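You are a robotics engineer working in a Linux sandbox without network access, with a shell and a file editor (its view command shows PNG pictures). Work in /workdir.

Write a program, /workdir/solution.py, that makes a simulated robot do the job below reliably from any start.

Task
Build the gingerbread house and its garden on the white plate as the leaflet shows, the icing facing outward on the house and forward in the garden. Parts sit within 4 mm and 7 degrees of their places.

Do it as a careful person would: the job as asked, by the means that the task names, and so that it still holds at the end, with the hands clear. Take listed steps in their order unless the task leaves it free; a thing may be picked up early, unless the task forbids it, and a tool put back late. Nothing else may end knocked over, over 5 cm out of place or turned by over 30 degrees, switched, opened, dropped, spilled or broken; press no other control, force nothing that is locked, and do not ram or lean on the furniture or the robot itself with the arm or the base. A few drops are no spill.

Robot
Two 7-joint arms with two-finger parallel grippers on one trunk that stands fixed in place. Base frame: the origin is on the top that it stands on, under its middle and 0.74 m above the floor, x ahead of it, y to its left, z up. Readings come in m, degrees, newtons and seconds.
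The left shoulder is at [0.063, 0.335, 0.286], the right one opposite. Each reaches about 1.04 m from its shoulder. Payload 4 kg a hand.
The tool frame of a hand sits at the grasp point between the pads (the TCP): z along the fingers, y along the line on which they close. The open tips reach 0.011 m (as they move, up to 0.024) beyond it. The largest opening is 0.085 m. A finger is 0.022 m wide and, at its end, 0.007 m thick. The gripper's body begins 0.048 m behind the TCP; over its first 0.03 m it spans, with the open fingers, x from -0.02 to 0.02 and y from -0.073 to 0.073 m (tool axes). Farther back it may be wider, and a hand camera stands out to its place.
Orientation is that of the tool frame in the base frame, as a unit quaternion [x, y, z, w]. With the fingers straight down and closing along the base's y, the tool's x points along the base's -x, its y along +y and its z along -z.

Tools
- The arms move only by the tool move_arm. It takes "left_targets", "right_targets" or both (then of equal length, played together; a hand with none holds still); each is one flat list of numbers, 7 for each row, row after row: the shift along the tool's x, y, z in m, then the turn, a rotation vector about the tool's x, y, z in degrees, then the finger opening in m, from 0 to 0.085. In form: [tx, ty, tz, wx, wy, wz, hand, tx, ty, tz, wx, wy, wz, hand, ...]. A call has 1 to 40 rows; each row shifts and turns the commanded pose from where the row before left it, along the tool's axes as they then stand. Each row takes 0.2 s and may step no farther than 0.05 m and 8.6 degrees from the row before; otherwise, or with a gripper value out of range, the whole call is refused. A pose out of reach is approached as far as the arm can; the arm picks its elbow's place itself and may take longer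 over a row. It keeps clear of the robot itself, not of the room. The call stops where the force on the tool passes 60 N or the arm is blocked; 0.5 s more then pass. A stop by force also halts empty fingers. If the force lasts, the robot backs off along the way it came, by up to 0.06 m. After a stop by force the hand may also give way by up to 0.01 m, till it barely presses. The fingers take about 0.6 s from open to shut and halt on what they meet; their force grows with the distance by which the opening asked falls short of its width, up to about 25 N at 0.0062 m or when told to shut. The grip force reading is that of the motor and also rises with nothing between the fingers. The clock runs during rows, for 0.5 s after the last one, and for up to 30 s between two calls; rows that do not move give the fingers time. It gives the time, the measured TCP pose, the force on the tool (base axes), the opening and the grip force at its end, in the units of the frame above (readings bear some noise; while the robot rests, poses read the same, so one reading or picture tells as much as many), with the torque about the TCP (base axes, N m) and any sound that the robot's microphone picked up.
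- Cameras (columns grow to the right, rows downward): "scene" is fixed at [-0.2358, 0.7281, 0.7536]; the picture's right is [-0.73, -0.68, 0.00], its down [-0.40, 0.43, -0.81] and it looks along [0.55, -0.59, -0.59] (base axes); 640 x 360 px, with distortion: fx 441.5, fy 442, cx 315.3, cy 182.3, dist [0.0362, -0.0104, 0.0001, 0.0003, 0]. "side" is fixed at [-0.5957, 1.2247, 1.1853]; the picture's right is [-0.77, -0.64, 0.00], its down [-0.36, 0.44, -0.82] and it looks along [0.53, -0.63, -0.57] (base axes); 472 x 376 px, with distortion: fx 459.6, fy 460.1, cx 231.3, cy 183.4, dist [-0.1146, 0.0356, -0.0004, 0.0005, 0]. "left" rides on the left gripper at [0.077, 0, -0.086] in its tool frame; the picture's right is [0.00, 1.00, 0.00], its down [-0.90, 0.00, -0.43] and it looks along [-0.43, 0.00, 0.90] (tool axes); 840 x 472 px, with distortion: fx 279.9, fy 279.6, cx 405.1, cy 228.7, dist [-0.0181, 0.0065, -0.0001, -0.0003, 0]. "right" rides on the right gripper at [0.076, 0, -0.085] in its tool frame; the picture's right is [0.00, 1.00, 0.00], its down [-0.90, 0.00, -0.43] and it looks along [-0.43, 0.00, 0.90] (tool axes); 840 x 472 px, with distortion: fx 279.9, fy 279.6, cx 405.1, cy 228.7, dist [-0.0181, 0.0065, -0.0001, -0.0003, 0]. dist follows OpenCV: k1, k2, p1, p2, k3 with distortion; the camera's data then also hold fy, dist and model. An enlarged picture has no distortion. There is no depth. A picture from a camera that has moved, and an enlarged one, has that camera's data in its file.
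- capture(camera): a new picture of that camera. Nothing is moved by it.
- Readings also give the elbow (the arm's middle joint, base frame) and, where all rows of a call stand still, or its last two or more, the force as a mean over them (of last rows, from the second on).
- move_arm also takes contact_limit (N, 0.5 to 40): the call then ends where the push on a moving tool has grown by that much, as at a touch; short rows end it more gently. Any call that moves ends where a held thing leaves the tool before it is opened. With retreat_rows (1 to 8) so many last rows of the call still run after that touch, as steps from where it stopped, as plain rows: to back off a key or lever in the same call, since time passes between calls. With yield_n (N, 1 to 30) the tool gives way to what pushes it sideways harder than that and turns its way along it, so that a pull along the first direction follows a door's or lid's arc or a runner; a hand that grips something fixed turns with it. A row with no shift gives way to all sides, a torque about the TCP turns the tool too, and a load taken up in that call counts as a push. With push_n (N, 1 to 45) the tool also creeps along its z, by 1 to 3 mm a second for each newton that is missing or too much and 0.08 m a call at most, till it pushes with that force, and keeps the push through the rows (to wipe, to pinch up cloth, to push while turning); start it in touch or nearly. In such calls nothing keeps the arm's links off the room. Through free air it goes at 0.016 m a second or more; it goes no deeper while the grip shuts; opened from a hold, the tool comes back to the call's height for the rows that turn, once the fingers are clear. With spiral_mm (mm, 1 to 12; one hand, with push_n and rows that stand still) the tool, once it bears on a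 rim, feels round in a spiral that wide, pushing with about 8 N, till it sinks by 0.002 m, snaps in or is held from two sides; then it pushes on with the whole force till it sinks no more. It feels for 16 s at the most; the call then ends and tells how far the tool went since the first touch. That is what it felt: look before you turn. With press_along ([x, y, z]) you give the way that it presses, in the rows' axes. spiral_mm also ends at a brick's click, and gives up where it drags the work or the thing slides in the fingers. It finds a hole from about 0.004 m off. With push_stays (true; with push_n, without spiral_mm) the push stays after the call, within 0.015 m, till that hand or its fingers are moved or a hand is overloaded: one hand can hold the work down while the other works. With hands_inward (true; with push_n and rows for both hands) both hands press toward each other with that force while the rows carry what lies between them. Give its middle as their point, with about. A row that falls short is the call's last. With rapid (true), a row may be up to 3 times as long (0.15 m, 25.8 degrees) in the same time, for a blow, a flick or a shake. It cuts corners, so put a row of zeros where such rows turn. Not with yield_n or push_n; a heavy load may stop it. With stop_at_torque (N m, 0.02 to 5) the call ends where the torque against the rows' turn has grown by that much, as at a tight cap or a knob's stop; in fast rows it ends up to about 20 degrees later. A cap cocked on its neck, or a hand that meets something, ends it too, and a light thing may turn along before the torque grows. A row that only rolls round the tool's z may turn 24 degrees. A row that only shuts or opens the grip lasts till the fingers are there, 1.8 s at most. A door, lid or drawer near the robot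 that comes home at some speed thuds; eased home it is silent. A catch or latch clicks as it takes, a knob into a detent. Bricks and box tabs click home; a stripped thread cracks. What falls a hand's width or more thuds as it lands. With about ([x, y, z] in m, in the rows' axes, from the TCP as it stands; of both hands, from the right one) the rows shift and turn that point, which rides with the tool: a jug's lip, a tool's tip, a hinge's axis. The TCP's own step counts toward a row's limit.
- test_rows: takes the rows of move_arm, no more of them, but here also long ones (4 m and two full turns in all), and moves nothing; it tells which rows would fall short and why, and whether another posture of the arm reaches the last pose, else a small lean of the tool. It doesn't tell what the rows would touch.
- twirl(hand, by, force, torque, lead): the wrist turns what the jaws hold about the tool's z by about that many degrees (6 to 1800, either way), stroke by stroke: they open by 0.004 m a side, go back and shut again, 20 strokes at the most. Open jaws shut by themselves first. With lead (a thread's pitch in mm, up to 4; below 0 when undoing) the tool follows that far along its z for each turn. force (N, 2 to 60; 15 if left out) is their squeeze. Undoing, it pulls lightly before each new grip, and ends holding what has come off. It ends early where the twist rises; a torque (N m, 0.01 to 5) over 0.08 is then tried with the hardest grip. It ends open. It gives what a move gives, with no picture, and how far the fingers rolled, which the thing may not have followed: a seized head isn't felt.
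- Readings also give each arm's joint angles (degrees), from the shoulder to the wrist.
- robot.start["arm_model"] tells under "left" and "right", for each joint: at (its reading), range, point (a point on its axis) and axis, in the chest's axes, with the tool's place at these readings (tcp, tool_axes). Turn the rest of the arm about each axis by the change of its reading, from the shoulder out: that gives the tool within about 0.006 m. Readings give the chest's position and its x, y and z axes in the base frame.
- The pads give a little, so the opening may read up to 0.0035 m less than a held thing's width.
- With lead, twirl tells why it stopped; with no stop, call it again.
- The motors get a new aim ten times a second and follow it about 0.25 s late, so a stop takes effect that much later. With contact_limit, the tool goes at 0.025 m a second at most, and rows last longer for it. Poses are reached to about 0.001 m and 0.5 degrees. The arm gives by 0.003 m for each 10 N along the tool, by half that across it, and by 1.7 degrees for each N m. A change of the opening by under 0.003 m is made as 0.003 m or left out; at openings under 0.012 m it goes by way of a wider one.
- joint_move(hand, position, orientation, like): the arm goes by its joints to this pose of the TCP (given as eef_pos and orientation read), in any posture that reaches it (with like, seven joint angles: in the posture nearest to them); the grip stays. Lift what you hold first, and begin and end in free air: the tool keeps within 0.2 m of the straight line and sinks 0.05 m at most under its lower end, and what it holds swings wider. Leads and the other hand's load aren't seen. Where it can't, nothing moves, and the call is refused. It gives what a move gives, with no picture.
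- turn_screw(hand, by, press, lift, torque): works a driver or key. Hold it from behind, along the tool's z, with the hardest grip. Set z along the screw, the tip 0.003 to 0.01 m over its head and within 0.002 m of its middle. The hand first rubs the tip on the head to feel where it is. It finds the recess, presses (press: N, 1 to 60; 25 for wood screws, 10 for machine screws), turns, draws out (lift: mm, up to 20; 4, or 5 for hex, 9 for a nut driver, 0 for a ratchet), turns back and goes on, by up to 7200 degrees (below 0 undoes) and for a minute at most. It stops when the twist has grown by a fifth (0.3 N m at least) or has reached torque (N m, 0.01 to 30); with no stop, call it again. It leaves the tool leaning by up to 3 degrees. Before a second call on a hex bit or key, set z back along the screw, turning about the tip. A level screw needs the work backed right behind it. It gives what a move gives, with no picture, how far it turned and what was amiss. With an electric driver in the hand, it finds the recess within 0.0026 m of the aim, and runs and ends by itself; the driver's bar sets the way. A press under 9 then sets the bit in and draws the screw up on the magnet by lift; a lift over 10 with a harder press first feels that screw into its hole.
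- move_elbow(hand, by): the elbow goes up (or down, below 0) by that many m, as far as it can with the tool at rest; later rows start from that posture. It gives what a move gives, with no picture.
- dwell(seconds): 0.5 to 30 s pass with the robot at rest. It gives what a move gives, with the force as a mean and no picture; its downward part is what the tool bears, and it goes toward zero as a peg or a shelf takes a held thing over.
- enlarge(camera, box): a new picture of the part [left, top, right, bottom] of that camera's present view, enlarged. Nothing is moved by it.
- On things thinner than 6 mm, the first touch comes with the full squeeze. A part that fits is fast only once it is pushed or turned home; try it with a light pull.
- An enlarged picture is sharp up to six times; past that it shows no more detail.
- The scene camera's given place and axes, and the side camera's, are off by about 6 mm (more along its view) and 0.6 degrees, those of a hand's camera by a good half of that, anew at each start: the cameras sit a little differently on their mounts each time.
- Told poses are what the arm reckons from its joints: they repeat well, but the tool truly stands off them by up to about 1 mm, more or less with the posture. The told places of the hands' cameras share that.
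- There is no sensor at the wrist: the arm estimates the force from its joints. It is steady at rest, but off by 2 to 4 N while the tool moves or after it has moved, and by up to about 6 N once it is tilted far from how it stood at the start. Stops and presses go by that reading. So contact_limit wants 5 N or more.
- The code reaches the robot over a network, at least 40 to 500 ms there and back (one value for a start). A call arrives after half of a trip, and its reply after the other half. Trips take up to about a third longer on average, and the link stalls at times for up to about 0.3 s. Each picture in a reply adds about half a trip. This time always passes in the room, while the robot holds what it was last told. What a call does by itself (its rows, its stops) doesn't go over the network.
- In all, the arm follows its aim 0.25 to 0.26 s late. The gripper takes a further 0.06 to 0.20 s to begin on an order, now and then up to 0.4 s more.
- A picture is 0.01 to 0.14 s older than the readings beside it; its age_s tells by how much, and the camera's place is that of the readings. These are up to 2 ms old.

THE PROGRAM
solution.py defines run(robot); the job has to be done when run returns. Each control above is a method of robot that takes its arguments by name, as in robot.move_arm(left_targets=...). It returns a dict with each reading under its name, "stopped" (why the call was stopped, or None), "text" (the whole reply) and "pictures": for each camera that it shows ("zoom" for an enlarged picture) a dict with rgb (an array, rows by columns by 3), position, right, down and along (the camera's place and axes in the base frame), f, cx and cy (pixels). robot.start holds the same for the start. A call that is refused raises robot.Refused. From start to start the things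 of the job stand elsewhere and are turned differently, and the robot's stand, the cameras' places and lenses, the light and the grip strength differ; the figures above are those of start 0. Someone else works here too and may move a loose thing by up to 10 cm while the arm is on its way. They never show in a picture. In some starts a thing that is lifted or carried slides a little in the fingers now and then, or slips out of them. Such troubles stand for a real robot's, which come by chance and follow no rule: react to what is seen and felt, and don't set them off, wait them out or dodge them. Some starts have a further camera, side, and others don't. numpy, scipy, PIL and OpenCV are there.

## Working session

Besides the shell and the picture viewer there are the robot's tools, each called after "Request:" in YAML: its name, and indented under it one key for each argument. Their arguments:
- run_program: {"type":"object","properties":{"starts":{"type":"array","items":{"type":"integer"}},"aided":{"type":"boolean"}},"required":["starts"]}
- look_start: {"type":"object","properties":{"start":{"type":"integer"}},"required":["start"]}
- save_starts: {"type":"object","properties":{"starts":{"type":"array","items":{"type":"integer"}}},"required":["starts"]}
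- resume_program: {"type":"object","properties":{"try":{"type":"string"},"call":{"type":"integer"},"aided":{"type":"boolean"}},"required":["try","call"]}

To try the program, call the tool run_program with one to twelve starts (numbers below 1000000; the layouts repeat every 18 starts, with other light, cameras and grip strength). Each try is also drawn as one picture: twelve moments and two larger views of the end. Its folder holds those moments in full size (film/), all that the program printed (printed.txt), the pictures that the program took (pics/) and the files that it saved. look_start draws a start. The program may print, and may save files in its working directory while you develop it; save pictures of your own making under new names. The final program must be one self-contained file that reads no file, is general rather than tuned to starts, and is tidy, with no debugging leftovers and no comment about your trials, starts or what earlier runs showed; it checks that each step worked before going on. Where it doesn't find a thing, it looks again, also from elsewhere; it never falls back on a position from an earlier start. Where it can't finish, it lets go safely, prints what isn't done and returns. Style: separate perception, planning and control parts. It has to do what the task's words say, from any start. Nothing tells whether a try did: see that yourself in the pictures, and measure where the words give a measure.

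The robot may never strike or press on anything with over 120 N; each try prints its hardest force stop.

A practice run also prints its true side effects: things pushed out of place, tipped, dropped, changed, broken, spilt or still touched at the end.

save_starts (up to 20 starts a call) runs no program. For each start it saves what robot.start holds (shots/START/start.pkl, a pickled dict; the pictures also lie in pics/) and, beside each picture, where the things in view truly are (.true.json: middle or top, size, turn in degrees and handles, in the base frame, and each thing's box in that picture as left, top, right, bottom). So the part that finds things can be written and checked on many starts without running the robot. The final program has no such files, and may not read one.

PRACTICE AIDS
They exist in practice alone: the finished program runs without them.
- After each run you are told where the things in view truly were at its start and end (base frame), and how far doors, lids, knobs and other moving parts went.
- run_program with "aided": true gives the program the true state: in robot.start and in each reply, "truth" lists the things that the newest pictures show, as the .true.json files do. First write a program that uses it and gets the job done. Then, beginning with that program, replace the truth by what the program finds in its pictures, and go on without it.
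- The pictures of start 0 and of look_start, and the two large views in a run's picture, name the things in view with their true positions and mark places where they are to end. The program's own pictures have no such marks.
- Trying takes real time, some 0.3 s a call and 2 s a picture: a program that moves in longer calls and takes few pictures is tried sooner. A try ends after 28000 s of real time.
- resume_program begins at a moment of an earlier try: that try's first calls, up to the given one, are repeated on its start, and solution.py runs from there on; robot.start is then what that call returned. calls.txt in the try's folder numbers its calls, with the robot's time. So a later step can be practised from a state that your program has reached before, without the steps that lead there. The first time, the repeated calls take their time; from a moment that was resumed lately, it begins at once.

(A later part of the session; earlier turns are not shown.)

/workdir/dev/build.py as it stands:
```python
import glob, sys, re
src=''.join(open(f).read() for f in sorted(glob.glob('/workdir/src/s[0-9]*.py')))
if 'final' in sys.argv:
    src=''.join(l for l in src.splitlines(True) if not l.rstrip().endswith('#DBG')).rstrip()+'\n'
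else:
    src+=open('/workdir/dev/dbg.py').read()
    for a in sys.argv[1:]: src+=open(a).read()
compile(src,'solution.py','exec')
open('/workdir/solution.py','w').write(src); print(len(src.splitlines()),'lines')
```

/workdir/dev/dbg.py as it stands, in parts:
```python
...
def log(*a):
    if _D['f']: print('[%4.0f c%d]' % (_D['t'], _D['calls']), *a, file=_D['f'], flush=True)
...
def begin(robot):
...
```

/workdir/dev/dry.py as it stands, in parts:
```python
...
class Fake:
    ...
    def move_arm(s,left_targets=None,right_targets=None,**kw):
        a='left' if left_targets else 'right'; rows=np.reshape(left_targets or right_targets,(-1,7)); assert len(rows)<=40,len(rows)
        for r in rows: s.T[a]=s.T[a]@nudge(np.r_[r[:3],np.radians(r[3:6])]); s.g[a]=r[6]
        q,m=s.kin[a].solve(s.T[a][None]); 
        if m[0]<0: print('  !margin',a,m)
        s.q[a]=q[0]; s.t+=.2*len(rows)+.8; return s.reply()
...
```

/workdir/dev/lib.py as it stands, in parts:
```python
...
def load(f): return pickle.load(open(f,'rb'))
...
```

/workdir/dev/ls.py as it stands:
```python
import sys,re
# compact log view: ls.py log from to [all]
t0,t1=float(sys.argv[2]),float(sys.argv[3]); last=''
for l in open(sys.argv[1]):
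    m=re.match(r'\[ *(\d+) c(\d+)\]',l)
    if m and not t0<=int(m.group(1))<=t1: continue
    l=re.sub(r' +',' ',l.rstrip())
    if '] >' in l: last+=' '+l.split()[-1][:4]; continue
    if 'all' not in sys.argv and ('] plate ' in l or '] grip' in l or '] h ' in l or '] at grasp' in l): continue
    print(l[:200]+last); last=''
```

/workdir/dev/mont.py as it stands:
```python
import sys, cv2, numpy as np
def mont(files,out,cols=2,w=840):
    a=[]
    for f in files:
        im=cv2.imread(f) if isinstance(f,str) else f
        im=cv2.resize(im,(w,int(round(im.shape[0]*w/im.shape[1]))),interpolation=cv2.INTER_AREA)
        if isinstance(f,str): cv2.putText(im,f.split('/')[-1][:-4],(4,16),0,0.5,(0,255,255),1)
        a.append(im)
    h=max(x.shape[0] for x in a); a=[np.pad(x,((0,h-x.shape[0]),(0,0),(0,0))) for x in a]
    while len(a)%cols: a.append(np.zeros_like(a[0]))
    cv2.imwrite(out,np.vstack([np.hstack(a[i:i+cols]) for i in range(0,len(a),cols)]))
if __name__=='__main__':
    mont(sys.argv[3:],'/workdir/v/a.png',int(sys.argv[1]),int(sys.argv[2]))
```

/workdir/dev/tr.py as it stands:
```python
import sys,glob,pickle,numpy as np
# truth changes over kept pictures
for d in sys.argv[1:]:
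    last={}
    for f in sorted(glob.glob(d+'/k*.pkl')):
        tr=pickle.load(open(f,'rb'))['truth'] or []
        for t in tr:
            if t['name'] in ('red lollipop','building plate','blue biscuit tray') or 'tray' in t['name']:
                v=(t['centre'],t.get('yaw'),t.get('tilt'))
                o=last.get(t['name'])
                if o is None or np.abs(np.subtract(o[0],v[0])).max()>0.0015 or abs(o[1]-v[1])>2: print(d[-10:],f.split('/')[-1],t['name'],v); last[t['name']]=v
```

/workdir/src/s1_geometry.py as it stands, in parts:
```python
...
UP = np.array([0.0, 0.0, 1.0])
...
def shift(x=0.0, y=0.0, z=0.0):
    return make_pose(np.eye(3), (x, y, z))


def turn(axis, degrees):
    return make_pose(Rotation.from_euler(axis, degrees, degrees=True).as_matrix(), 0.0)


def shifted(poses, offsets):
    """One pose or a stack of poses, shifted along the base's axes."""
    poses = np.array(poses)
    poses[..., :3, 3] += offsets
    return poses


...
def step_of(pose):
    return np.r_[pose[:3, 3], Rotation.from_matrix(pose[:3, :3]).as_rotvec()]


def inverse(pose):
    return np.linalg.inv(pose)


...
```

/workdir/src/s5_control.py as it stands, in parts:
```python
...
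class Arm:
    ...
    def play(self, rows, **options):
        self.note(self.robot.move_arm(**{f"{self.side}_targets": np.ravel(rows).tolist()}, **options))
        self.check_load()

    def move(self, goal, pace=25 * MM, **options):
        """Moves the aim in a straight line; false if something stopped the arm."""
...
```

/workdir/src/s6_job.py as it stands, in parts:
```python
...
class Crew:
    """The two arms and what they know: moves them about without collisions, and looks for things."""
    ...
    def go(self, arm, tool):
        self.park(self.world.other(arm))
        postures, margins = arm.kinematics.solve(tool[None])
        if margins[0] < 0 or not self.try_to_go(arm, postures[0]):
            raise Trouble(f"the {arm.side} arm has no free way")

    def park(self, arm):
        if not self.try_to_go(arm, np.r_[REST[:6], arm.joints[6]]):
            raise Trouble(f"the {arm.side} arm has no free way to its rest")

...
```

View /workdir/runs/014_start2/film.png

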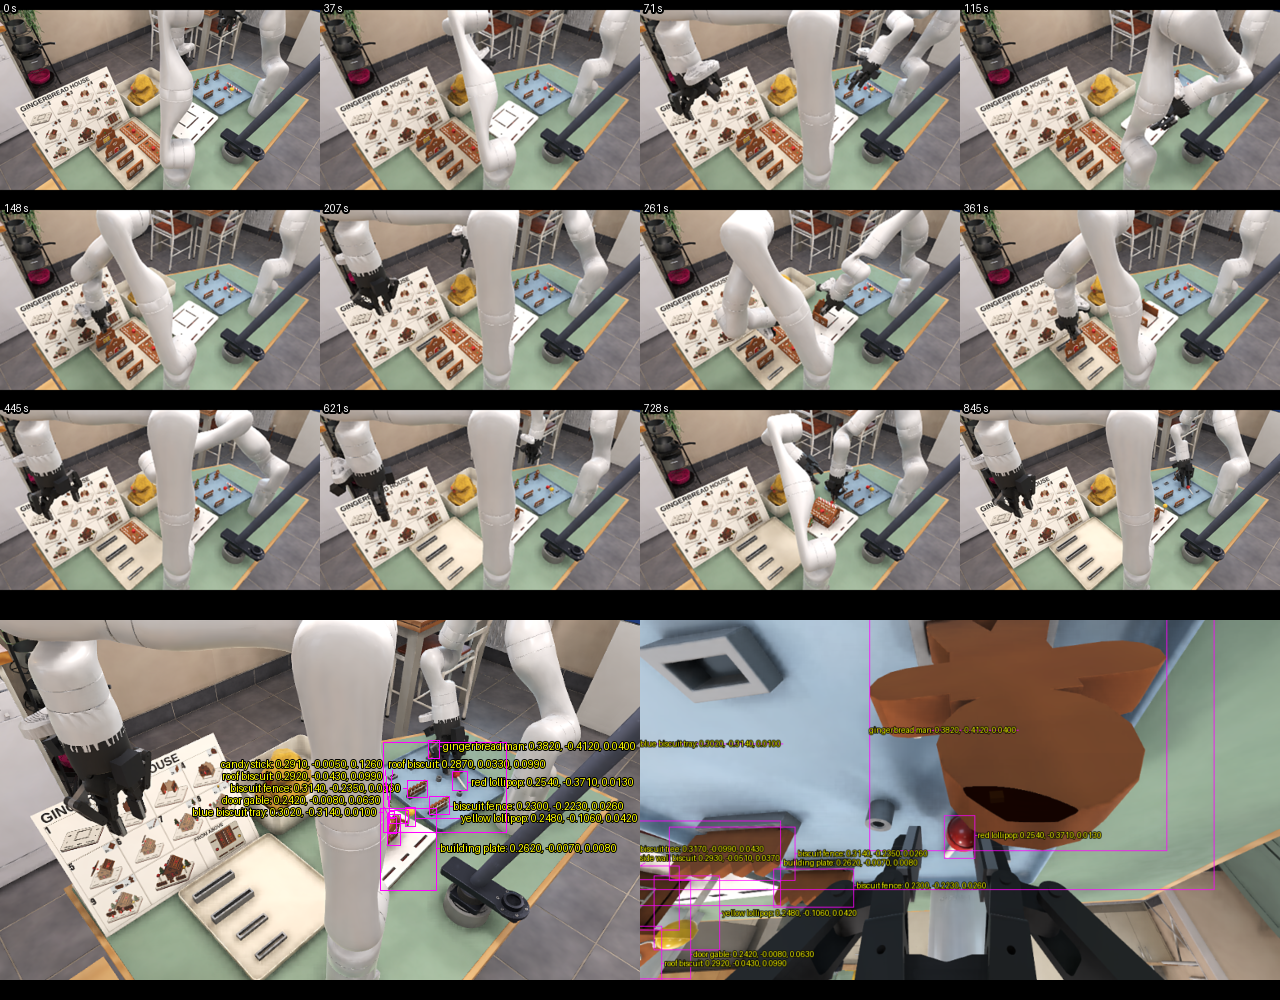

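```bash
cd /workdir && python3 dev/ls.py runs/014_start2/log.txt 0 330 all | cut -c1-190 | head -150
```

```text
[ 18 c8] plate [ 0.26 -0.01 0.02] -86.12 1.0 k001
[ 53 c18] cal left 4 [262.41 -6.54 17.45] -86.36 1.0 [-0.52 -2.18 0.33 -0.01 -0.18 0.21] k002 k003 k004 k005
[ 86 c30] cal right 4 [261.46 -6.85 17.04] -86.26 1.0 [ 0.39 -5.2 -3.41 -0.21 0.04 -0.37] k006 k007 k008 k009
[ 101 c37] found fence [ 313.4 -236. 23.49] -98.46 q 0.95 True k010 k011 k012
[ 101 c37] found fence [ 228.84 -223.48 23.52] -98.36 q 0.93 True
[ 101 c37] found gingerbread man [ 383.52 -412.65 38.78] -98.33 q 0.92 True
[ 101 c37] found yellow lollipop [ 224.34 -323.06 38.12] 156.3 q 0.87 True
[ 101 c37] found red lollipop [ 253.63 -358.5 15.2 ] -8.31 q 0.90 True
[ 101 c37] found tree [ 408.7 -243.04 41.67] -97.7 q 0.83 True
[ 101 c37] found tree [ 396.16 -327.55 41.86] -98.23 q 0.81 True
[ 101 c37] found candy stick [ 248.71 -402.1 23.07] 171.68 q 0.70 True
[ 122 c46] found roof [266.49 248.47 12.73] -0.08 q 0.98 True k013 k014 k015
[ 122 c46] found side wall [299.61 384.03 35.95] -90.12 q 0.96 True
[ 122 c46] found roof [410.79 248.22 12.72] -0.0 q 0.96 True
[ 122 c46] found side wall [234.38 384.12 36.72] -90.11 q 0.93 True
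[ 122 c46] found door gable [369.87 385.19 61.06] -90.07 q 0.80 True
[ 122 c46] found window gable [445.04 385.1 61.25] -90.3 q 0.74 True
[ 122 c46] == window gable by left cost 1.2
[ 136 c51] pick look q 0.82 [ 1.29 -0.16 1.24 -0.1 -0.24 0.21] k016
[ 137 c53] pick look q 0.80 [-0.19 0.1 1.76 0.09 -0.4 0.05] k017
[ 141 c55] at grasp [ 0.1 0.04 0.27 0.27 -0.1 -0.05]
[ 142 c56] grip 8.3 -> 7.7 0.0 N
[ 144 c57] grip 6.8 -> 7.1 0.1 N
[ 146 c58] grip 6.4 -> 6.8 1.2 N
[ 148 c59] grip 6.3 -> 6.8 3.7 N
[ 152 c61] lifted gap 6.8 force 3.8
[ 166 c66] watcher True [ 0.21 -0.06 0.25]
[ 166 c68] part q 0.84 [(162, 205), (171, 193)] [-0.15 0.15 -1.74 0.2 0.74 0.31] from seat [ 0.41 0.35 149.44 0.17 0.51 0.11] k018 k019
[ 171 c71] plate left q 1.00 n 473 [ 0.78 -0.39 -0.05 -0.1 0.01 -0.03]
[ 171 c72] plate right q 0.98 n 475 [-0.33 0.94 0.02 -0.08 0.09 -0.01]
[ 171 c72] part q 0.85 [(171, 204), (162, 187)] [-1.6 0.31 0.75 0.02 0.17 -0.12] from seat [-0.59 0.1 28.58 -0.16 0.29 0.1 ] k020 k021
[ 174 c75] plate left q 1.00 n 449 [ 0.66 -0.35 -0.16 -0.09 0.02 -0.04]
[ 174 c76] plate right q 0.99 n 500 [-0.36 0.9 0.13 -0.1 0.08 0. ]
[ 174 c76] part q 0.88 [(183, 207), (162, 187)] [ 0.43 -0.03 -0.78 0.12 -0.31 0.12] from seat [ 0.62 0.17 14.3 0.2 -0.26 0.15] k022 k023
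[ 176 c77] h 13.5 lag 0.3 push -0.6 [-0.17 -0.48 0.3 -0.11 0.08 0.15] F [ 1.2 0.1 -0.8] g 6.8/3.3
[ 176 c78] h 12.7 lag -0.2 push -1.0 [-0.17 -0.38 -0.2 -0.11 0.08 0.15] F [ 0.8 0.2 -1.2] g 6.8/3.9
[ 177 c79] h 12.0 lag 0.4 push -0.8 [-0.17 -0.37 0.4 -0.11 0.07 -0.34] F [ 1.2 0.5 -1. ] g 6.8/3.5
[ 178 c80] h 9.7 lag -0.1 push -2.3 [-0.12 1.11 -0.1 0.2 -0.26 0.32] F [ 1.6 0.2 -2.5] g 7.1/3.6
[ 179 c81] h 7.5 lag 0.3 push -2.1 [ 0.66 0.19 0.3 0.12 -0.17 0.07] F [ 1.7 0.5 -2.3] g 6.8/4.1
[ 180 c82] h 4.5 lag 0.6 push -0.3 [ 0.51 -0.15 0.6 -0.03 -0.01 -0.09] F [ 0. -0.7 -0.5] g 7.1/4.0
[ 182 c83] h 0.6 lag 0.4 push -0.8 [ 0.21 -0.14 0.4 -0.03 -0.01 -0.09] F [-0.1 -0.1 -1. ] g 7.1/4.1
[ 182 c84] plate left q 0.99 n 405 [ 0.82 -0.42 -0.1 -0.07 0.02 -0.03]
[ 182 c85] plate right q 0.99 n 433 [-0.32 0.9 0.12 -0.09 0.09 -0. ]
[ 182 c85] part q 0.85 [(163, 189), (100, 121)] [-0.22 0.72 -0.06 0.26 0.2 0.24] from seat [0.14 0.51 0.86 0.25 0.19 0.14] k024 k025
[ 186 c88] plate left q 1.00 n 397 [ 0.66 -0.22 -0.11 -0.03 0.04 -0.04]
[ 186 c89] plate right q 0.99 n 516 [-0.34 0.88 0.09 -0.09 0.09 -0. ]
[ 186 c89] part q 0.90 [(191, 206), (118, 138)] [-0.23 0.2 -0.62 0.06 0.13 0.16] from seat [-0.03 0.2 0.25 0.09 0.15 0.07] k026 k027
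[ 192 c92] STATE 1
[ 192 c92] == side wall by right cost 1.7
[ 210 c99] pick look q 1.00 [-0.16 -0.68 1.36 -0. -0.17 0.14] k028
[ 212 c101] pick look q 1.00 [-0.2 0. 0.14 -0.01 0.17 0.01] k029
[ 216 c103] at grasp [-0.27 -0.44 0.04 -0.03 0.02 -0.24]
[ 217 c104] grip 8.3 -> 9.3 0.0 N
[ 219 c105] grip 8.3 -> 8.4 0.0 N
[ 221 c106] grip 7.5 -> 6.8 0.6 N
[ 222 c107] grip 6.4 -> 6.8 3.8 N
[ 226 c109] lifted gap 6.8 force 3.1
[ 240 c115] watcher True [-0. 0.29 0.15]
[ 240 c117] part q 0.79 [(101, 140), (116, 134)] [-0.84 1.23 -0.59 2.09 -0.09 -0.14] from seat [ 7.58 1.38 151.41 2.17 -0.09 0.09] k030 k031
[ 246 c120] plate right q 0.99 n 197 [-0.8 -0.15 0.28 -0.06 -0.02 -0.03]
[ 246 c121] plate left q 1.00 n 324 [-0.77 0.55 -0.71 0. -0.01 0.07]
[ 246 c121] part q 0.87 [(109, 137), (135, 142)] [ 1.97 -0.1 0.01 -0.34 0.03 -0.15] from seat [10.04 0.94 27.48 -0.19 0.06 -0.14] k032 k033
[ 249 c124] plate right q 0.99 n 173 [-0.67 -0. 0.12 -0.05 -0.01 -0.01]
[ 249 c125] plate left q 0.95 n 287 [-0.79 0.56 -0.7 -0.01 -0.01 0.08]
[ 249 c125] part q 0.87 [(125, 140), (117, 138)] [-0.35 -0.21 0.45 -0.18 0.15 0.24] from seat [ 0.28 0.2 14.85 0.03 -0.16 0.36] k034 k035
[ 250 c126] h 13.5 lag -0.4 push 0.7 [ 0.45 -0.26 -0.45 -0.03 -0.16 0.02] F [ 1. -0.8 2.1] g 6.8/3.7
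[ 251 c127] h 12.7 lag 0.5 push 0.6 [ 0.45 -0.28 0.45 -0.05 -0.16 -0.09] F [ 1. -0.8 2. ] g 6.8/3.4
[ 252 c128] h 12.0 lag 0.4 push 0.0 [-0.36 0.2 0.37 0.34 0.19 0.07] F [ 0.7 -0.6 1.4] g 6.8/3.6
[ 253 c129] h 9.7 lag -0.3 push -0.7 [-0.25 0.08 -0.32 -0.26 0.21 -0.05] F [ 0.5 -1. 0.7] g 7.1/3.8
[ 254 c130] h 7.5 lag -0.2 push -0.5 [ 0.07 0.11 -0.25 0.1 -0.16 0.12] F [ 0.9 -0.1 0.9] g 7.1/3.3
[ 255 c131] h 4.5 lag -0.5 push -0.7 [ 0.19 0.29 -0.53 -0.16 0.09 -0.07] F [ 0.2 -0.8 0.7] g 7.1/3.7
[ 256 c132] h 0.6 lag -0.0 push -1.3 [ 0.63 -0.55 -0.03 0.09 0.08 0. ] F [ 0. -0.4 0.1] g 7.1/4.4
[ 256 c133] plate right q 0.94 n 194 [-0.68 -0.3 0.07 -0.07 0.07 -0.03]
[ 256 c134] plate left q 0.99 n 324 [-0.96 0.53 -0.65 0.03 -0.04 0.08]
[ 256 c134] part q 0.82 [(94, 96), (57, 89)] [ 0.04 0.07 -0.02 -0.23 -0.22 0.01] from seat [ 0.38 -0.47 0.55 -0.07 -0.11 0.04] k036 k037
[ 261 c137] plate right q 1.00 n 262 [-0.53 -0.36 0.04 -0.07 0.14 -0.03]
[ 261 c138] plate left q 1.00 n 352 [-0.87 0.51 -0.65 0.04 -0.04 0.08]
[ 261 c138] part q 0.82 [(87, 106), (87, 106)] [ 0. 0.43 -0.32 -0.01 -0.12 -0. ] from seat [ 0.28 -0.25 0.22 0.22 -0.02 0.02] k038 k039
[ 267 c141] STATE 2
[ 267 c141] == side wall by left cost 3.7
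[ 279 c147] pick look q 0.92 [-0.95 0.84 1.45 0.24 -0.17 0.11] k040
[ 281 c149] pick look q 0.83 [-0.64 -0.17 1.69 -0.05 -0.11 0.05] k041
[ 284 c151] at grasp [ 0.03 0.06 -0.22 -0.31 -0.06 -0.1 ]
[ 286 c152] grip 8.3 -> 7.7 0.2 N
[ 288 c153] grip 6.8 -> 7.1 0.1 N
[ 290 c154] grip 6.4 -> 6.8 1.2 N
[ 292 c155] grip 6.3 -> 6.8 3.9 N
[ 296 c157] lifted gap 6.8 force 4.0
[ 315 c165] watcher True [ 0. -0.29 0.16]
[ 315 c167] part q 0.85 [(112, 154), (132, 134)] [ 1.49 -0.34 -1.69 -0.67 -0.28 -0.04] from seat [ -7.33 0.52 148.77 -0.13 -0.47 0.26] k042 k043
[ 321 c170] plate left q 1.00 n 151 [ 0.32 -0.77 -0.75 -0.05 -0.06 -0.01]
[ 321 c171] plate right q 0.99 n 301 [ 0.95 0.35 -1.04 0.02 0.04 -0.05]
[ 321 c171] part q 0.69 [(114, 153), (90, 142)] [-0.17 -0.93 1.12 -0.61 -0.14 -0.13] from seat [-7.51 0.04 29.36 -0.42 -0.2 0.06] k044 k045
[ 324 c174] plate left q 0.99 n 146 [ 0.11 -0.94 -0.6 -0.05 0. 0.02]
[ 324 c175] plate right q 0.89 n 287 [ 0.89 0.32 -1.01 0.02 0.04 -0.05]
[ 324 c175] part q 0.72 [(127, 154), (85, 139)] [-0.17 0.86 -1.07 0.91 0.21 0.13] from seat [ 0.19 0.31 13.37 0.72 0.23 -0.13] k046 k047
[ 325 c176] h 13.5 lag 0.2 push 0.8 [ 0.57 -0.11 0.18 -0.11 0.02 -0.05] F [0.5 0.2 0. ] g 6.8/4.0
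[ 326 c177] h 12.7 lag -0.3 push 0.5 [ 0.39 0.19 -0.32 -0.13 0.02 0.06] F [ 0.8 0.2 -0.3] g 6.8/4.0
[ 327 c178] h 12.0 lag 0.2 push -0.2 [-0.04 -0.38 0.22 0.1 -0.32 -0.01] F [ 1.9 -0.7 -1. ] g 6.8/3.3
[ 328 c179] h 9.7 lag -0.2 push 0.2 [-0.7 0.22 -0.22 -0.25 0.03 0.04] F [ 2.4 0.1 -0.6] g 6.8/3.6
[ 329 c180] h 7.5 lag 0.2 push 1.7 [-0.78 -0.34 0.17 -0.13 0.14 0.06] F [1. 0.4 0.9] g 6.8/3.0
[ 330 c181] h 4.5 lag 0.2 push -0.4 [0.37 0.17 0.18 0.34 0.01 0.03] F [ 0.3 -0.2 -1.2] g 6.8/3.5
```

```bash
cd /workdir && cat > dev/e11.py <<'EOF'

def run(robot):
    begin(robot)
    crew = Crew(robot)
    for arm in crew.arms: crew.park(arm)
    arm = crew.arms[1]
    tool = shift(0.3, 0.0, 0.25) @ turn('z', 40) @ turn('y', 180 + 15)
    crew.go(arm, tool)
    arm.move(shifted(arm.aim, -0.02 * UP))
    def rep(tag):
        e = step_of(inverse(arm.aim) @ arm.pose)
        R = arm.aim[:3, :3]
        log(tag, R @ e[:3] * 1e3, R @ e[3:] * 57.3, np.round(np.degrees(arm.joints), 3).tolist(), arm.force)
    rep('start')
    for i in range(3): arm.move(arm.aim); rep('zero')
    for i in range(12): arm.move(shifted(arm.aim, [0.0002, 0, 0])); rep('x.2')
    for i in range(12): arm.move(shifted(arm.aim, [0, 0, -0.0008])); rep('z.8')
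    for i in range(10): arm.move(shifted(arm.aim, [0, 0, -0.002])); rep('z2')
    for i in range(8): arm.move(shifted(arm.aim, [0, 0, -0.004])); rep('z4')
    for i in range(6): arm.move(shifted(arm.aim, [0, 0, 0.004]), pace=0.0005); rep('z4slow')
    for i in range(6):
        arm.play([[0, 0, 0.003, 0, 0, 0, arm.opening]] + [[0] * 6 + [arm.opening]] * 4); arm.aim = arm.aim @ shift(z=0.003); rep('z3hold')
    for i in range(6):
        arm.play([[0, 0, -0.005, 0, 0, 0, arm.opening], [0, 0, 0.005, 0, 0, 0, arm.opening]]); rep('bounce')
    for i in range(6): arm.move(shifted(arm.aim, [0, 0, -0.003]), contact_limit=6); rep('z3cl')
    r = robot.move_arm(left_targets=[0, 0, 0, 0, 0, 0, 0.085]); log(r['text']); log(list(r))
EOF
python3 dev/build.py dev/e11.py
```

```text
1723 lines
```

Request:
run_program:
  starts: [2]
  aided: true

```text
start 2: the program ran to its end; ended at 93 s after 78 calls; force stops 0; side effects: none; picture: runs/015_start2/film.png
truly, at the start (base frame, m): building plate middle [0.262, -0.007, 0.008], turned -86.0 degrees; door gable middle [0.368, 0.384, 0.063], turned -90.0 degrees; window gable middle [0.443, 0.384, 0.063], turned -90.0 degrees; side wall biscuit middle [0.299, 0.384, 0.037], turned -90.0 degrees; side wall biscuit middle [0.234, 0.384, 0.037], turned -90.0 degrees; biscuit tree middle [0.407, -0.244, 0.043], turned -98.0 degrees; biscuit tree middle [0.395, -0.329, 0.043], turned -98.0 degrees; gingerbread man middle [0.382, -0.413, 0.04], turned -98.0 degrees; biscuit fence middle [0.23, -0.223, 0.026], turned -98.0 degrees; biscuit fence middle [0.314, -0.236, 0.026], turned -98.0 degrees; roof biscuit middle [0.411, 0.249, 0.016], turned -90.0 degrees; roof biscuit middle [0.267, 0.249, 0.016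], turned -90.0 degrees; candy stick middle [0.249, -0.403, 0.021], turned -98.0 degrees; red lollipop middle [0.258, -0.36, 0.014], turned 82.0 degrees; yellow lollipop middle [0.225, -0.324, 0.042], turned -98.0 degrees; yellow t-shirt middle [0.589, 0.03, 0.04], its own corners (two of the hem, then the upper outer ends) [[0.508, 0.035, 0.007], [0.584, 0.053, 0.006], [0.605, -0.068, 0.006], [0.528, 0.103, 0.008]], the middle of its top edge [0.681, -0.023, 0.007], 17% lying open
truly, at the end (base frame, m): building plate middle [0.262, -0.007, 0.008], turned -86.0 degrees; door gable middle [0.368, 0.384, 0.063], turned -90.0 degrees; window gable middle [0.443, 0.384, 0.063], turned -90.0 degrees; side wall biscuit middle [0.299, 0.384, 0.037], turned -90.0 degrees; side wall biscuit middle [0.234, 0.384, 0.037], turned -90.0 degrees; biscuit tree middle [0.407, -0.244, 0.043], turned -98.0 degrees; biscuit tree middle [0.395, -0.329, 0.043], turned -98.0 degrees; gingerbread man middle [0.382, -0.413, 0.04], turned -98.0 degrees; biscuit fence middle [0.23, -0.223, 0.026], turned -98.0 degrees; biscuit fence middle [0.314, -0.236, 0.026], turned -98.0 degrees; roof biscuit middle [0.411, 0.249, 0.016], turned -90.0 degrees; roof biscuit middle [0.267, 0.249, 0.016], turned -90.0 degrees; candy stick middle [0.249, -0.403, 0.021], turned -98.0 degrees; red lollipop middle [0.258, -0.36, 0.014], turned 82.0 degrees; yellow lollipop middle [0.225, -0.324, 0.042], turned -98.0 degrees; small washing basket middle [0.58, 0.02, 0.043], turned -90.0 degrees
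```

```bash
cd /workdir && cut -c1-170 runs/015_start2/log.txt | sed 's/  */ /g'
```

```text
[ 18 c8] start [ 0.21 0.8 -0.55] [-0.04 0.12 -0.13] [41.4, 19.1, -1.4, 100.5, -16.3, 63.4, 105.1] [ 0.5 -0.2 -0.3]
[ 18 c9] zero [0.51 0.3 0.05] [-0.14 0.08 -0.12] [41.4, 19.0, -1.4, 100.5, -16.3, 63.4, 105.0] [ 0.6 -0.2 -0.2]
[ 19 c10] zero [ 0.51 0.3 -0.05] [-0.14 0.08 -0.12] [41.4, 19.0, -1.4, 100.5, -16.3, 63.4, 105.0] [ 0.5 -0.2 -0.2]
[ 20 c11] zero [ 0.51 0.3 -0.05] [-0.14 0.08 -0.12] [41.4, 19.0, -1.4, 100.5, -16.3, 63.4, 105.0] [ 0.5 -0.3 -0.2]
[ 21 c12] x.2 [ 0.31 0.3 -0.05] [-0.14 0.08 -0.12] [41.4, 19.0, -1.4, 100.5, -16.3, 63.4, 105.0] [ 0.6 -0.3 -0.2]
[ 22 c13] x.2 [ 0.11 0.3 -0.05] [-0.14 0.08 -0.12] [41.4, 19.0, -1.4, 100.5, -16.3, 63.4, 105.0] [ 0.5 -0.2 -0.3]
[ 23 c14] x.2 [-0.09 0.3 -0.05] [-0.14 0.08 -0.12] [41.4, 19.0, -1.4, 100.5, -16.3, 63.4, 105.0] [ 0.5 -0.3 -0.2]
[ 24 c15] x.2 [-0.39 0.3 -0.05] [-0.14 0.08 -0.12] [41.4, 19.0, -1.4, 100.5, -16.3, 63.4, 105.0] [ 0.5 -0.3 -0.2]
[ 24 c16] x.2 [ 0.21 -0.1 -0.05] [-0.14 0.08 -0.12] [41.5, 19.1, -1.4, 100.3, -16.2, 63.5, 105.0] [ 1.3 -0.2 -0.5]
[ 25 c17] x.2 [ 0.01 -0.1 -0.05] [-0.14 0.08 -0.12] [41.5, 19.1, -1.4, 100.3, -16.2, 63.4, 105.0] [ 1.3 -0.2 -0.6]
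[ 26 c18] x.2 [-0.19 -0.1 -0.05] [-0.14 0.08 -0.12] [41.5, 19.1, -1.4, 100.3, -16.2, 63.4, 105.0] [ 1.3 -0.2 -0.6]
[ 27 c19] x.2 [-0.39 -0.1 -0.05] [-0.14 0.08 -0.12] [41.5, 19.1, -1.4, 100.3, -16.2, 63.4, 105.0] [ 1.3 -0.2 -0.5]
[ 28 c20] x.2 [-0.59 -0.1 -0.05] [-0.14 0.08 -0.12] [41.5, 19.1, -1.4, 100.3, -16.2, 63.4, 105.0] [ 1.3 -0.2 -0.6]
[ 29 c21] x.2 [-0.79 -0.1 -0.05] [-0.14 0.08 -0.12] [41.5, 19.1, -1.4, 100.3, -16.2, 63.4, 105.0] [ 1.3 -0.1 -0.6]
[ 30 c22] x.2 [-0.99 -0.1 -0.05] [-0.14 0.08 -0.12] [41.5, 19.1, -1.4, 100.3, -16.2, 63.4, 105.0] [ 1.3 -0.1 -0.5]
[ 30 c23] x.2 [-1.19 -0.1 -0.05] [-0.14 0.08 -0.12] [41.5, 19.1, -1.4, 100.3, -16.2, 63.4, 105.0] [ 1.3 -0.2 -0.6]
[ 31 c24] z.8 [-0.59 0.6 -0.45] [-0.14 0.08 -0.12] [41.3, 19.2, -1.4, 100.4, -16.3, 63.3, 105.2] [ 1.9 0.1 -0.1]
[ 32 c25] z.8 [-0.69 0.4 -0.65] [-0.14 0.08 -0.12] [41.3, 19.3, -1.4, 100.5, -16.3, 63.1, 105.3] [ 1.9 0.9 -0.2]
[ 33 c26] z.8 [-0.69 0.4 0.15] [-0.14 0.08 -0.12] [41.3, 19.3, -1.4, 100.6, -16.3, 63.1, 105.3] [ 2. 0.9 -0.2]
[ 34 c27] z.8 [-0.89 0.1 -0.55] [-0.14 0.08 -0.12] [41.3, 19.4, -1.4, 100.6, -16.3, 62.9, 105.3] [ 0.5 0.9 -0.6]
[ 35 c28] z.8 [-0.59 0. -0.95] [-0.14 0.08 -0.12] [41.3, 19.5, -1.5, 100.8, -16.3, 62.7, 105.3] [0.5 0.6 0. ]
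[ 36 c29] z.8 [-0.69 0. -0.05] [-0.14 0.08 -0.12] [41.3, 19.5, -1.5, 100.8, -16.3, 62.7, 105.3] [0.4 0.5 0. ]
[ 36 c30] z.8 [-0.69 0.1 -0.15] [-0.14 0.08 -0.12] [41.3, 19.6, -1.5, 100.9, -16.3, 62.5, 105.4] [ 0.7 -0.2 -0.4]
[ 37 c31] z.8 [-0.79 0.3 -0.35] [-0.14 0.08 -0.12] [41.3, 19.7, -1.5, 101.0, -16.4, 62.4, 105.4] [ 0.5 -0.2 0.1]
[ 38 c32] z.8 [-0.69 0. -0.75] [-0.14 0.08 -0.12] [41.2, 19.7, -1.5, 101.1, -16.4, 62.2, 105.5] [0.3 0.2 0.1]
[ 39 c33] z.8 [-0.49 -0.1 -0.35] [-0.21 -0.07 -0.1 ] [41.2, 19.7, -1.5, 101.1, -16.4, 62.1, 105.5] [0.7 0.5 0. ]
[ 40 c34] z.8 [-0.59 0.3 0.05] [-0.14 0.08 -0.12] [41.2, 19.8, -1.5, 101.2, -16.4, 62.0, 105.5] [ 0.9 -0.2 0.5]
[ 41 c35] z.8 [-0.69 0.1 -0.45] [-0.14 0.08 -0.12] [41.2, 19.9, -1.6, 101.3, -16.4, 61.8, 105.6] [ 0.8 -0.1 0.4]
[ 42 c36] z2 [-0.79 0.3 -0.75] [-0.14 0.08 -0.12] [41.2, 20.0, -1.6, 101.5, -16.4, 61.4, 105.7] [0.9 1. 0.2]
[ 43 c37] z2 [-0.49 0.2 -0.65] [-0.14 0.08 -0.12] [41.1, 20.2, -1.6, 101.8, -16.5, 61.1, 105.8] [1.1 1.2 0.1]
[ 43 c38] z2 [-0.79 0.3 -0.85] [-0.14 0.08 -0.12] [41.1, 20.3, -1.7, 102.0, -16.5, 60.8, 105.9] [ 1.4 1.1 -0.5]
[ 44 c39] z2 [-1.59 -0.4 -0.85] [-0.14 0.08 -0.12] [41.2, 20.5, -1.8, 102.2, -16.5, 60.4, 105.9] [0.8 0. 0.2]
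[ 45 c40] z2 [-0.89 -0.2 -0.15] [-0.14 0.08 -0.12] [41.1, 20.6, -1.8, 102.3, -16.6, 60.1, 106.0] [1. 0.6 0.4]
[ 46 c41] z2 [-1.09 -0.2 -0.35] [-0.14 0.08 -0.12] [41.1, 20.8, -1.8, 102.5, -16.6, 59.8, 106.1] [ 0.8 0.5 -0.6]
[ 47 c42] z2 [-0.99 -0.2 -0.45] [-0.14 0.08 -0.12] [41.1, 20.9, -1.9, 102.7, -16.7, 59.4, 106.2] [1.5 0.6 0.4]
[ 48 c43] z2 [-0.99 -0.1 -0.55] [-0.14 0.08 -0.12] [41.0, 21.1, -1.9, 102.9, -16.7, 59.1, 106.3] [0.6 0.5 0.5]
[ 49 c44] z2 [-1.09 -0.1 -0.75] [-0.14 0.08 -0.12] [41.0, 21.3, -2.0, 103.1, -16.7, 58.7, 106.4] [ 0.8 1.1 -0.4]
[ 50 c45] z2 [-0.89 -0.1 -0.05] [-0.14 0.08 -0.12] [41.0, 21.4, -2.0, 103.2, -16.8, 58.5, 106.5] [ 0.6 0.7 -0.8]
[ 50 c46] z4 [-0.79 -0.4 -0.75] [-0.14 0.08 -0.12] [40.9, 21.8, -2.1, 103.6, -16.8, 57.7, 106.7] [ 1.5 -0.2 0. ]
[ 51 c47] z4 [-0.89 0. -0.25] [-0.14 0.08 -0.12] [40.8, 22.1, -2.2, 104.0, -16.9, 57.1, 106.9] [ 1.1 0.7 -0.5]
[ 52 c48] z4 [-0.89 -0.2 -0.05] [-0.14 0.08 -0.12] [40.8, 22.4, -2.2, 104.3, -17.0, 56.5, 107.1] [1.1 0.7 1.3]
[ 53 c49] z4 [-0.79 -0.1 -0.15] [-0.14 0.08 -0.12] [40.7, 22.8, -2.3, 104.7, -17.1, 55.7, 107.3] [1.5 0.5 1.8]
[ 54 c50] z4 [-1.29 -0.6 -0.65] [-0.04 0.12 -0.13] [40.7, 23.2, -2.5, 105.0, -17.2, 55.1, 107.4] [ 1.5 0.8 -0.1]
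[ 55 c51] z4 [-1.09 -0.1 -0.75] [-0.14 0.08 -0.12] [40.6, 23.5, -2.6, 105.4, -17.3, 54.3, 107.7] [1.4 0.5 1.7]
[ 55 c52] z4 [-0.99 -1. -0.55] [-0.16 0.07 -0.22] [42.0, 23.8, -0.7, 105.8, -18.3, 53.9, 108.8] [ 0.5 0.8 -0.1]
[ 56 c53] z4 [-0.99 -0.3 -0.05] [-0.11 -0.03 -0.11] [41.9, 24.1, -0.8, 106.1, -18.3, 53.3, 109.0] [ 1.1 0.5 -0.6]
[ 58 c54] z4slow [-0.99 -0.5 -0.95] [-0.11 -0.03 -0.11] [41.9, 23.8, -0.8, 105.8, -18.2, 53.8, 108.7] [ 2.4 1. -0.3]
[ 61 c55] z4slow [-0.99 -0.7 -0.75] [-0.11 -0.03 -0.11] [41.9, 23.4, -0.8, 105.4, -18.1, 54.5, 108.5] [ 1.4 0.4 -1.3]
[ 63 c56] z4slow [-0.99 -0.8 -1.75] [-0.11 -0.03 -0.11] [41.9, 23.2, -0.8, 105.2, -17.9, 55.0, 108.2] [ 1.5 -0.6 -0.8]
[ 66 c57] z4slow [-1.29 -0.2 -1.05] [-0.11 -0.03 -0.11] [41.9, 22.7, -0.8, 104.9, -17.8, 55.7, 108.0] [ 1.6 -0.8 -0.2]
[ 68 c58] z4slow [-0.69 -0.6 -1.75] [-0.11 -0.03 -0.11] [41.9, 22.5, -0.8, 104.5, -17.7, 56.3, 107.8] [ 1.2 1.1 -1.3]
[ 71 c59] z4slow [-0.79 -0.5 -1.55] [-0.11 -0.03 -0.11] [41.9, 22.1, -0.8, 104.1, -17.5, 57.0, 107.5] [ 1.1 0.1 -0.6]
[ 72 c60] z3hold [-0.59 0.2 -1.26] [-0.11 -0.03 -0.11] [41.8, 22.3, -0.9, 104.4, -17.6, 56.6, 107.6] [ 0.3 -0.5 -0.7]
[ 74 c61] z3hold [-0.7 -0.1 -1.36] [-0.11 -0.03 -0.11] [41.9, 22.6, -1.0, 104.7, -17.7, 56.0, 107.6] [ 0. 0.3 -0.2]
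[ 76 c62] z3hold [-0.5 -0.61 -1.56] [-0.11 -0.03 -0.11] [42.0, 22.9, -1.1, 104.9, -17.7, 55.4, 107.7] [0.7 0.6 0.6]
[ 78 c63] z3hold [-0.8 0.19 -1.26] [-0.11 -0.03 -0.11] [41.9, 23.0, -1.2, 105.2, -17.8, 55.0, 107.8] [1.1 0.3 1.2]
[ 79 c64] z3hold [-0.6 -0.11 -1.66] [-0.11 -0.03 -0.11] [42.0, 23.3, -1.3, 105.5, -17.9, 54.4, 107.8] [1.6 0.4 0.3]
[ 81 c65] z3hold [-0.31 0.48 -1.17] [-0.11 -0.03 -0.11] [42.0, 23.5, -1.4, 105.8, -17.9, 53.9, 107.9] [ 1.8 -0.5 0.5]
[ 82 c66] bounce [-0.81 0.08 -2.17] [-0.11 -0.03 -0.11] [41.9, 23.6, -1.5, 105.8, -17.9, 53.8, 107.8] [ 0.6 -0.6 0.5]
[ 83 c67] bounce [-0.61 -0.12 -1.27] [-0.11 -0.03 -0.11] [41.9, 23.6, -1.6, 105.6, -17.8, 54.0, 107.7] [ 1.8 -0.2 -0.3]
[ 84 c68] bounce [-0.51 -0.42 -1.67] [-0.11 -0.03 -0.11] [41.8, 23.6, -1.7, 105.7, -17.8, 53.9, 107.7] [1.3 0.9 0.6]
[ 85 c69] bounce [-0.51 -0.52 -1.57] [-0.11 -0.03 -0.11] [41.8, 23.6, -1.8, 105.6, -17.7, 53.9, 107.6] [ 1.6 0.7 -1.3]
[ 86 c70] bounce [-0.81 0.08 -1.97] [-0.11 -0.03 -0.11] [41.7, 23.6, -1.9, 105.8, -17.7, 53.7, 107.6] [ 1.6 -1.5 -0.1]
[ 87 c71] bounce [-0.91 0.08 -1.27] [-0.11 -0.03 -0.11] [41.6, 23.6, -2.0, 105.8, -17.7, 53.8, 107.6] [ 0. -1. -0.7]
[ 88 c72] z3cl [-0.51 0.08 -1.77] [-0.11 -0.03 -0.11] [41.5, 23.9, -2.1, 106.0, -17.7, 53.3, 107.7] [ 0.9 -0.8 0.1]
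[ 89 c73] z3cl [-0.41 -0.12 -1.87] [-0.11 -0.03 -0.11] [41.4, 24.2, -2.2, 106.2, -17.8, 52.8, 107.9] [0.9 0.4 0.1]
[ 90 c74] z3cl [-0.11 -0.32 -1.47] [-0.11 -0.03 -0.11] [41.4, 24.4, -2.2, 106.4, -17.9, 52.3, 108.1] [0.9 0.9 0.2]
[ 91 c75] z3cl [-0.21 -0.22 -1.97] [-0.11 -0.03 -0.11] [41.3, 24.8, -2.3, 106.6, -17.9, 51.8, 108.2] [ 1.4 -0.4 0.2]
[ 92 c76] z3cl [-0.21 -0.32 -1.17] [-0.11 -0.03 -0.11] [41.3, 25.0, -2.4, 106.9, -18.0, 51.4, 108.4] [1.4 0.5 0.6]
[ 92 c77] z3cl [-0.51 0.08 -1.57] [-0.11 -0.03 -0.11] [41.2, 25.3, -2.5, 107.1, -18.1, 50.8, 108.5] [ 0.3 -0.3 0.1]
[ 92 c78] time: 93.2
left_eef_pos: [0.2982, -0.0033, 0.1559]
left_orientation: [-0.338, 0.932, -0.045, -0.123]
left_ft_force: [0.3, -0.3, 0.1]
left_mean force: [0.26, -0.26, 0.08]
left_torque: [-0.03, -0.17, -0.19]
left_finger_gap: 0.0853
left_gripper_force: 0.1
left_joint angles: [41.2, 25.3, -2.5, 107.1, -18.1, 50.8, 108.5]
left_elbow: [0.1991, 0.2159, 0.6659]
right_eef_pos: [0.3473, -0.5303, 0.4227]
right_orientation: [-0.086, 0.996, 0.002, 0.0]
right_ft_force: [-0.2, -0.9, -0.9]
right_mean force: [-0.16, -0.93, -0.87]
right_torque: [-0.01, 0.16, -0.05]
right_finger_gap: 0.0853
right_gripper_force: 0.1
right_joint angles: [-33.0, 5.1, 2.5, 79.9, -0.4, 95.1, -134.6]
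right_elbow: [0.089, -0.3549, 0.7049]
left joints allow a turn about the tool's z of: [150.0, -330.0]
chest position: [0.0003, -0.0, 0.2858]
chest axes: [[1.0, 0.0, 0.0], [0.0, 1.0, 0.0], [0.0, 0.0, 1.0]]
[ 92 c78] ['stopped', 'text', 'time', 'left_eef_pos', 'left_orientation', 'left_ft_force', 'left_mean force', 'left_torque', 'left_finger_gap', 'left_gripper_force', 'le
```

```bash
cd /workdir && sed -n '6,14p;54,55p' runs/015_start2/calls.txt | cut -c1-400; cat start0/pics/000_left.json; python3 -c "
import pickle;s=pickle.load(open('shots/0/start.pkl','rb'));print({k:v for k,v in s['pictures']['left'].items() if k!='rgb'}); print(s['left_eef_pos'],s['left_orientation'])"
```

```text
6 14.3 s joint_move
7 16.8 s joint_move
8 17.6 s move_arm
9 18.5 s move_arm
10 19.3 s move_arm
11 20.2 s move_arm
12 21.1 s move_arm
13 22.0 s move_arm
14 22.8 s move_arm
54 58.5 s move_arm
55 61.0 s move_arm
{"position": [0.4665, -0.0039, 0.4098], "right": [-0.0002, 1.0, 0.0003], "down": [0.9025, 0.0, 0.4307], "along": [0.4307, 0.0003, -0.9025], "f": 279.9, "cx": 405.1, "cy": 228.7, "fy": 279.6, "dist": [-0.0181, 0.0065, -0.0001, -0.0003, 0], "model": "radial", "age_s": 0.025}{'position': array([ 0.4665, -0.0039,  0.4098]), 'right': array([-2.e-04,  1.e+00,  3.e-04]), 'down': array([0.9025, 0.    , 0.4307]), 'along': array([ 4.307e-01,  3.000e-04, -9.025e-01]), 'f': 279.9, 'cx': 405.1, 'cy': 228.7, 'fy': 279.6, 'dist': array([-0.0181,  0.0065, -0.0001, -0.0003,  0.    ]), 'model': 'radial', 'age_s': 0.025}
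[0.5436, -0.0041, 0.3232] [0.0, 1.0, 0.0, 0.0]
```

```bash
cd /workdir && cat > dev/p.py <<'EOF'
from lib import *
import re
rows=[l for l in open('../runs/015_start2/log.txt') if re.match(r'\[.*\] (start|zero|x\.2|z\.8|z2|z4|z4slow|z3hold|bounce|z3cl) ',l)]
R=(turn('z',40)@turn('y',195))[:3,:3]
st={'start':([0,0,-.02],1),'zero':([0,0,0],1),'x.2':([.0002,0,0],1),'z.8':([0,0,-.0008],1),'z2':([0,0,-.002],1),'z4':([0,0,-.004],1),'z4slow':([0,0,.004],9),'z3hold':([0,0,0],1),'bounce':([0,0,0],1),'z3cl':([0,0,-.003],1)}
acc=np.zeros(3); out={}
for l in rows:
    tag=l.split('] ')[1].split()[0]; e=np.array(re.findall(r'\[([^\]]*)\]',l)[1].split(),float)
    d,n=st[tag]; r=np.array(d)@R/n; acc+=R@(np.round(r,4)-r)*n*1e3
    out.setdefault(tag,[]).append(e-acc)
for t,a in out.items(): print(t,np.mean(a,0),np.std(a,0))
print(np.array(out['x.2']))
EOF
cd dev && python3 p.py
```

```text
start [ 0.19  0.78 -0.56] [0. 0. 0.]
zero [ 0.49  0.28 -0.03] [0.   0.   0.05]
x.2 [0.05 0.11 0.11] [0.29 0.15 0.09]
z.8 [0.12 0.4  0.08] [0.11 0.19 0.34]
z2 [-0.08  0.24 -0.14] [0.26 0.22 0.23]
z4 [ 0.1   0.11 -0.04] [0.13 0.29 0.3 ]
z4slow [ 0.06 -0.15  0.16] [0.17 0.19 0.38]
z3hold [0.31 0.31 0.81] [0.15 0.34 0.18]
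bounce [0.2  0.17 0.53] [0.16 0.25 0.33]
z3cl [0.51 0.12 0.58] [0.16 0.17 0.28]
[[ 0.35  0.3  -0.04]
 [ 0.21  0.31 -0.01]
 [ 0.07  0.33  0.02]
 [-0.16  0.34  0.04]
 [ 0.5  -0.05  0.07]
 [ 0.36 -0.03  0.09]
 [ 0.22 -0.02  0.12]
 [ 0.08 -0.    0.15]
 [-0.06  0.01  0.17]
 [-0.19  0.03  0.2 ]
 [-0.33  0.04  0.22]
 [-0.47  0.06  0.25]]
```

```bash
cd /workdir && python3 dev/tr.py runs/014_start2 runs/014_start4; grep -n "==\|STATE\|TROUBLE" runs/014_start2/log.txt runs/014_start4/log.txt | cut -c1-120; python3 dev/ls.py runs/014_start2/log.txt 555 600 all
```

```text
014_start2 k001_view.pkl building plate ([0.262, -0.007, 0.008], -86.0, 0)
014_start2 k001_view.pkl red lollipop ([0.258, -0.36, 0.014], 82.0, 81)
014_start2 k002_view.pkl cream biscuit tray ([0.339, 0.319, 0.013], -90.0, 0)
014_start2 k006_view.pkl blue biscuit tray ([0.302, -0.315, 0.01], -98.0, 0)
014_start2 k090_put.pkl red lollipop ([0.255, -0.372, 0.014], 176.0, 81)
014_start4 k001_view.pkl building plate ([0.309, -0.017, 0.008], -87.0, 0)
014_start4 k001_view.pkl red lollipop ([0.331, -0.34, 0.014], -19.0, 81)
014_start4 k003_view.pkl cream biscuit tray ([0.339, 0.319, 0.013], -90.0, 0)
014_start4 k006_view.pkl blue biscuit tray ([0.3, -0.315, 0.01], -91.0, 0)
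014_start4 k092_put.pkl red lollipop ([0.319, -0.334, 0.014], 86.0, 81)
runs/014_start2/log.txt:33:[ 122 c46] == window gable by left cost 1.2
runs/014_start2/log.txt:75:[ 192 c92] STATE 1
runs/014_start2/log.txt:76:[ 192 c92] == side wall by right cost 1.7
runs/014_start2/log.txt:118:[ 267 c141] STATE 2
runs/014_start2/log.txt:119:[ 267 c141] == side wall by left cost 3.7
runs/014_start2/log.txt:161:[ 342 c191] STATE 3
runs/014_start2/log.txt:162:[ 342 c191] == door gable by left cost 0.3
runs/014_start2/log.txt:203:[ 402 c236] STATE 4
runs/014_start2/log.txt:204:[ 402 c236] == roof by right cost 4.2
runs/014_start2/log.txt:247:[ 474 c284] STATE 5
runs/014_start2/log.txt:248:[ 474 c284] == roof by right cost 4.5
runs/014_start2/log.txt:292:[ 551 c333] STATE 6
runs/014_start2/log.txt:293:[ 551 c333] == candy stick by right cost 3.8
runs/014_start2/log.txt:331:[ 611 c375] STATE 7
runs/014_start2/log.txt:332:[ 611 c375] == tree by right cost 0.2
runs/014_start2/log.txt:375:[ 674 c419] STATE 8
runs/014_start2/log.txt:376:[ 674 c419] == tree by right cost 0.3
runs/014_start2/log.txt:436:[ 748 c477] STATE 9
runs/014_start2/log.txt:437:[ 748 c477] == yellow lollipop by left cost 0.3
runs/014_start2/log.txt:480:[ 826 c527] STATE 10
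runs/014_start2/log.txt:481:[ 826 c527] == red lollipop by right cost 9.0
runs/014_start2/log.txt:487:[ 845 c537] TROUBLE the fingers met something beside the red lollipop
runs/014_start4/log.txt:33:[  98 c45] == window gable by left cost 1.1
runs/014_start4/log.txt:77:[ 167 c91] STATE 1
runs/014_start4/log.txt:78:[ 167 c91] == side wall by right cost 1.7
runs/014_start4/log.txt:120:[ 238 c140] STATE 2
runs/014_start4/log.txt:121:[ 238 c140] == side wall by left cost 3.8
runs/014_start4/log.txt:162:[ 304 c187] STATE 3
runs/014_start4/log.txt:163:[ 304 c187] == door gable by left cost 0.3
runs/014_start4/log.txt:214:[ 366 c239] STATE 4
runs/014_start4/log.txt:215:[ 366 c239] == roof by right cost 4.2
runs/014_start4/log.txt:257:[ 437 c286] STATE 5
runs/014_start4/log.txt:258:[ 437 c286] == roof by right cost 4.2
runs/014_start4/log.txt:301:[ 500 c333] STATE 6
runs/014_start4/log.txt:302:[ 500 c333] == candy stick by right cost 2.9
runs/014_start4/log.txt:393:[ 582 c415] TROUBLE the candy stick does not go into its place
[ 561 c338] pick look q 0.90 [ 0.38 0.27 -1.43 0. 0.85 -0.11] k088
[ 563 c340] pick look q 0.89 [ 0.12 -0.02 0.03 -0.01 0.33 -0.01] k089
[ 566 c342] at grasp [-0.81 -0.44 -0.28 0.02 0.08 0.18]
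[ 568 c343] grip 12.4 -> 12.4 0.1 N
[ 569 c344] grip 10.4 -> 10.9 1.0 N
[ 571 c345] grip 9.9 -> 10.9 3.7 N
[ 575 c347] lifted gap 10.9 force 3.4
[ 587 c352] watcher True [0. 0.23 0.12]
[ 587 c354] part q 0.64 [(101, 147), (83, 139)] [-1.7 -0.52 0.24 0.05 -1.63 -0.38] from seat [-1.39 -0.52 33.53 0.09 -1.37 -0.61] k090 k091
[ 592 c357] plate right q 0.98 n 173 [-0.8 0.25 0.05 -0.07 0.05 0. ]
[ 592 c358] plate left q 1.00 n 21 [ 0.01 0.9 -0.24 0.01 0. 0.03]
[ 592 c358] part q 0.74 [(117, 148), (96, 138)] [ 1.61 0.01 -0.15 0.02 0.17 0.08] from seat [ 2.62 0.48 19.74 0.27 0.02 -0.07] k092 k093
[ 595 c361] plate right q 0.99 n 177 [-0.97 0.43 -0.08 -0.09 0.04 0.02]
[ 595 c362] plate left q 1.00 n 41 [ 0.02 0.97 -0.25 0.01 0. 0.04]
[ 595 c362] part q 0.83 [(116, 142), (118, 140)] [ 0.25 -0.44 -0.43 -0.02 -0.02 0.08] from seat [ 0.58 -0.04 6.58 -0.11 -0.32 -0.03] k094 k095
[ 597 c363] h 6.0 lag 0.1 push -0.8 [ 0.1 0.2 0.08 -0.11 -0.32 -0.03] F [ 0.1 -1.4 -1. ] g 10.9/3.4
[ 598 c364] h 5.2 lag 0.2 push 0.1 [ 0.14 -0.32 0.14 -0.08 0.49 -0.04] F [-0.2 -1. -0.1] g 10.9/3.7
[ 599 c365] h 4.5 lag -0.3 push 0.2 [ 0.37 -0.22 -0.32 -0.11 -0.32 -0.03] F [ 0.4 -0.4 0. ] g 10.9/3.2
[ 600 c366] h 2.2 lag -0.3 push 0.3 [-0.3 0.16 -0.35 0.25 0.13 -0.01] F [ 0. -0.5 0.1] g 10.9/4.0
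[ 600 c367] plate right q 0.98 n 193 [-0.7 0.39 -0. -0.1 0.02 0.02]
[ 600 c368] plate left q 1.00 n 53 [-0.89 0.85 -0.51 0.02 0.01 -0.02]
[ 600 c368] part q 0.86 [(133, 151), (112, 134)] [-0.31 0.56 0.95 -0.01 -0.15 0.03] from seat [-0.63 0.48 2.73 0.23 -0.01 0.02] k096 k097
```

```bash
cd /workdir && ls runs/014_start2/*pick.jpg | tail -4; python3 dev/mont.py 2 840 runs/014_start2/k010_view.jpg runs/014_start2/k088_pick.jpg runs/014_start2/k089_pick.jpg $(ls runs/014_start2/*pick.jpg | tail -2) runs/014_start4/k010_view.jpg
```

```text
runs/014_start2/k128_pick.jpg
runs/014_start2/k129_pick.jpg
runs/014_start2/k140_pick.jpg
runs/014_start2/k141_pick.jpg
```

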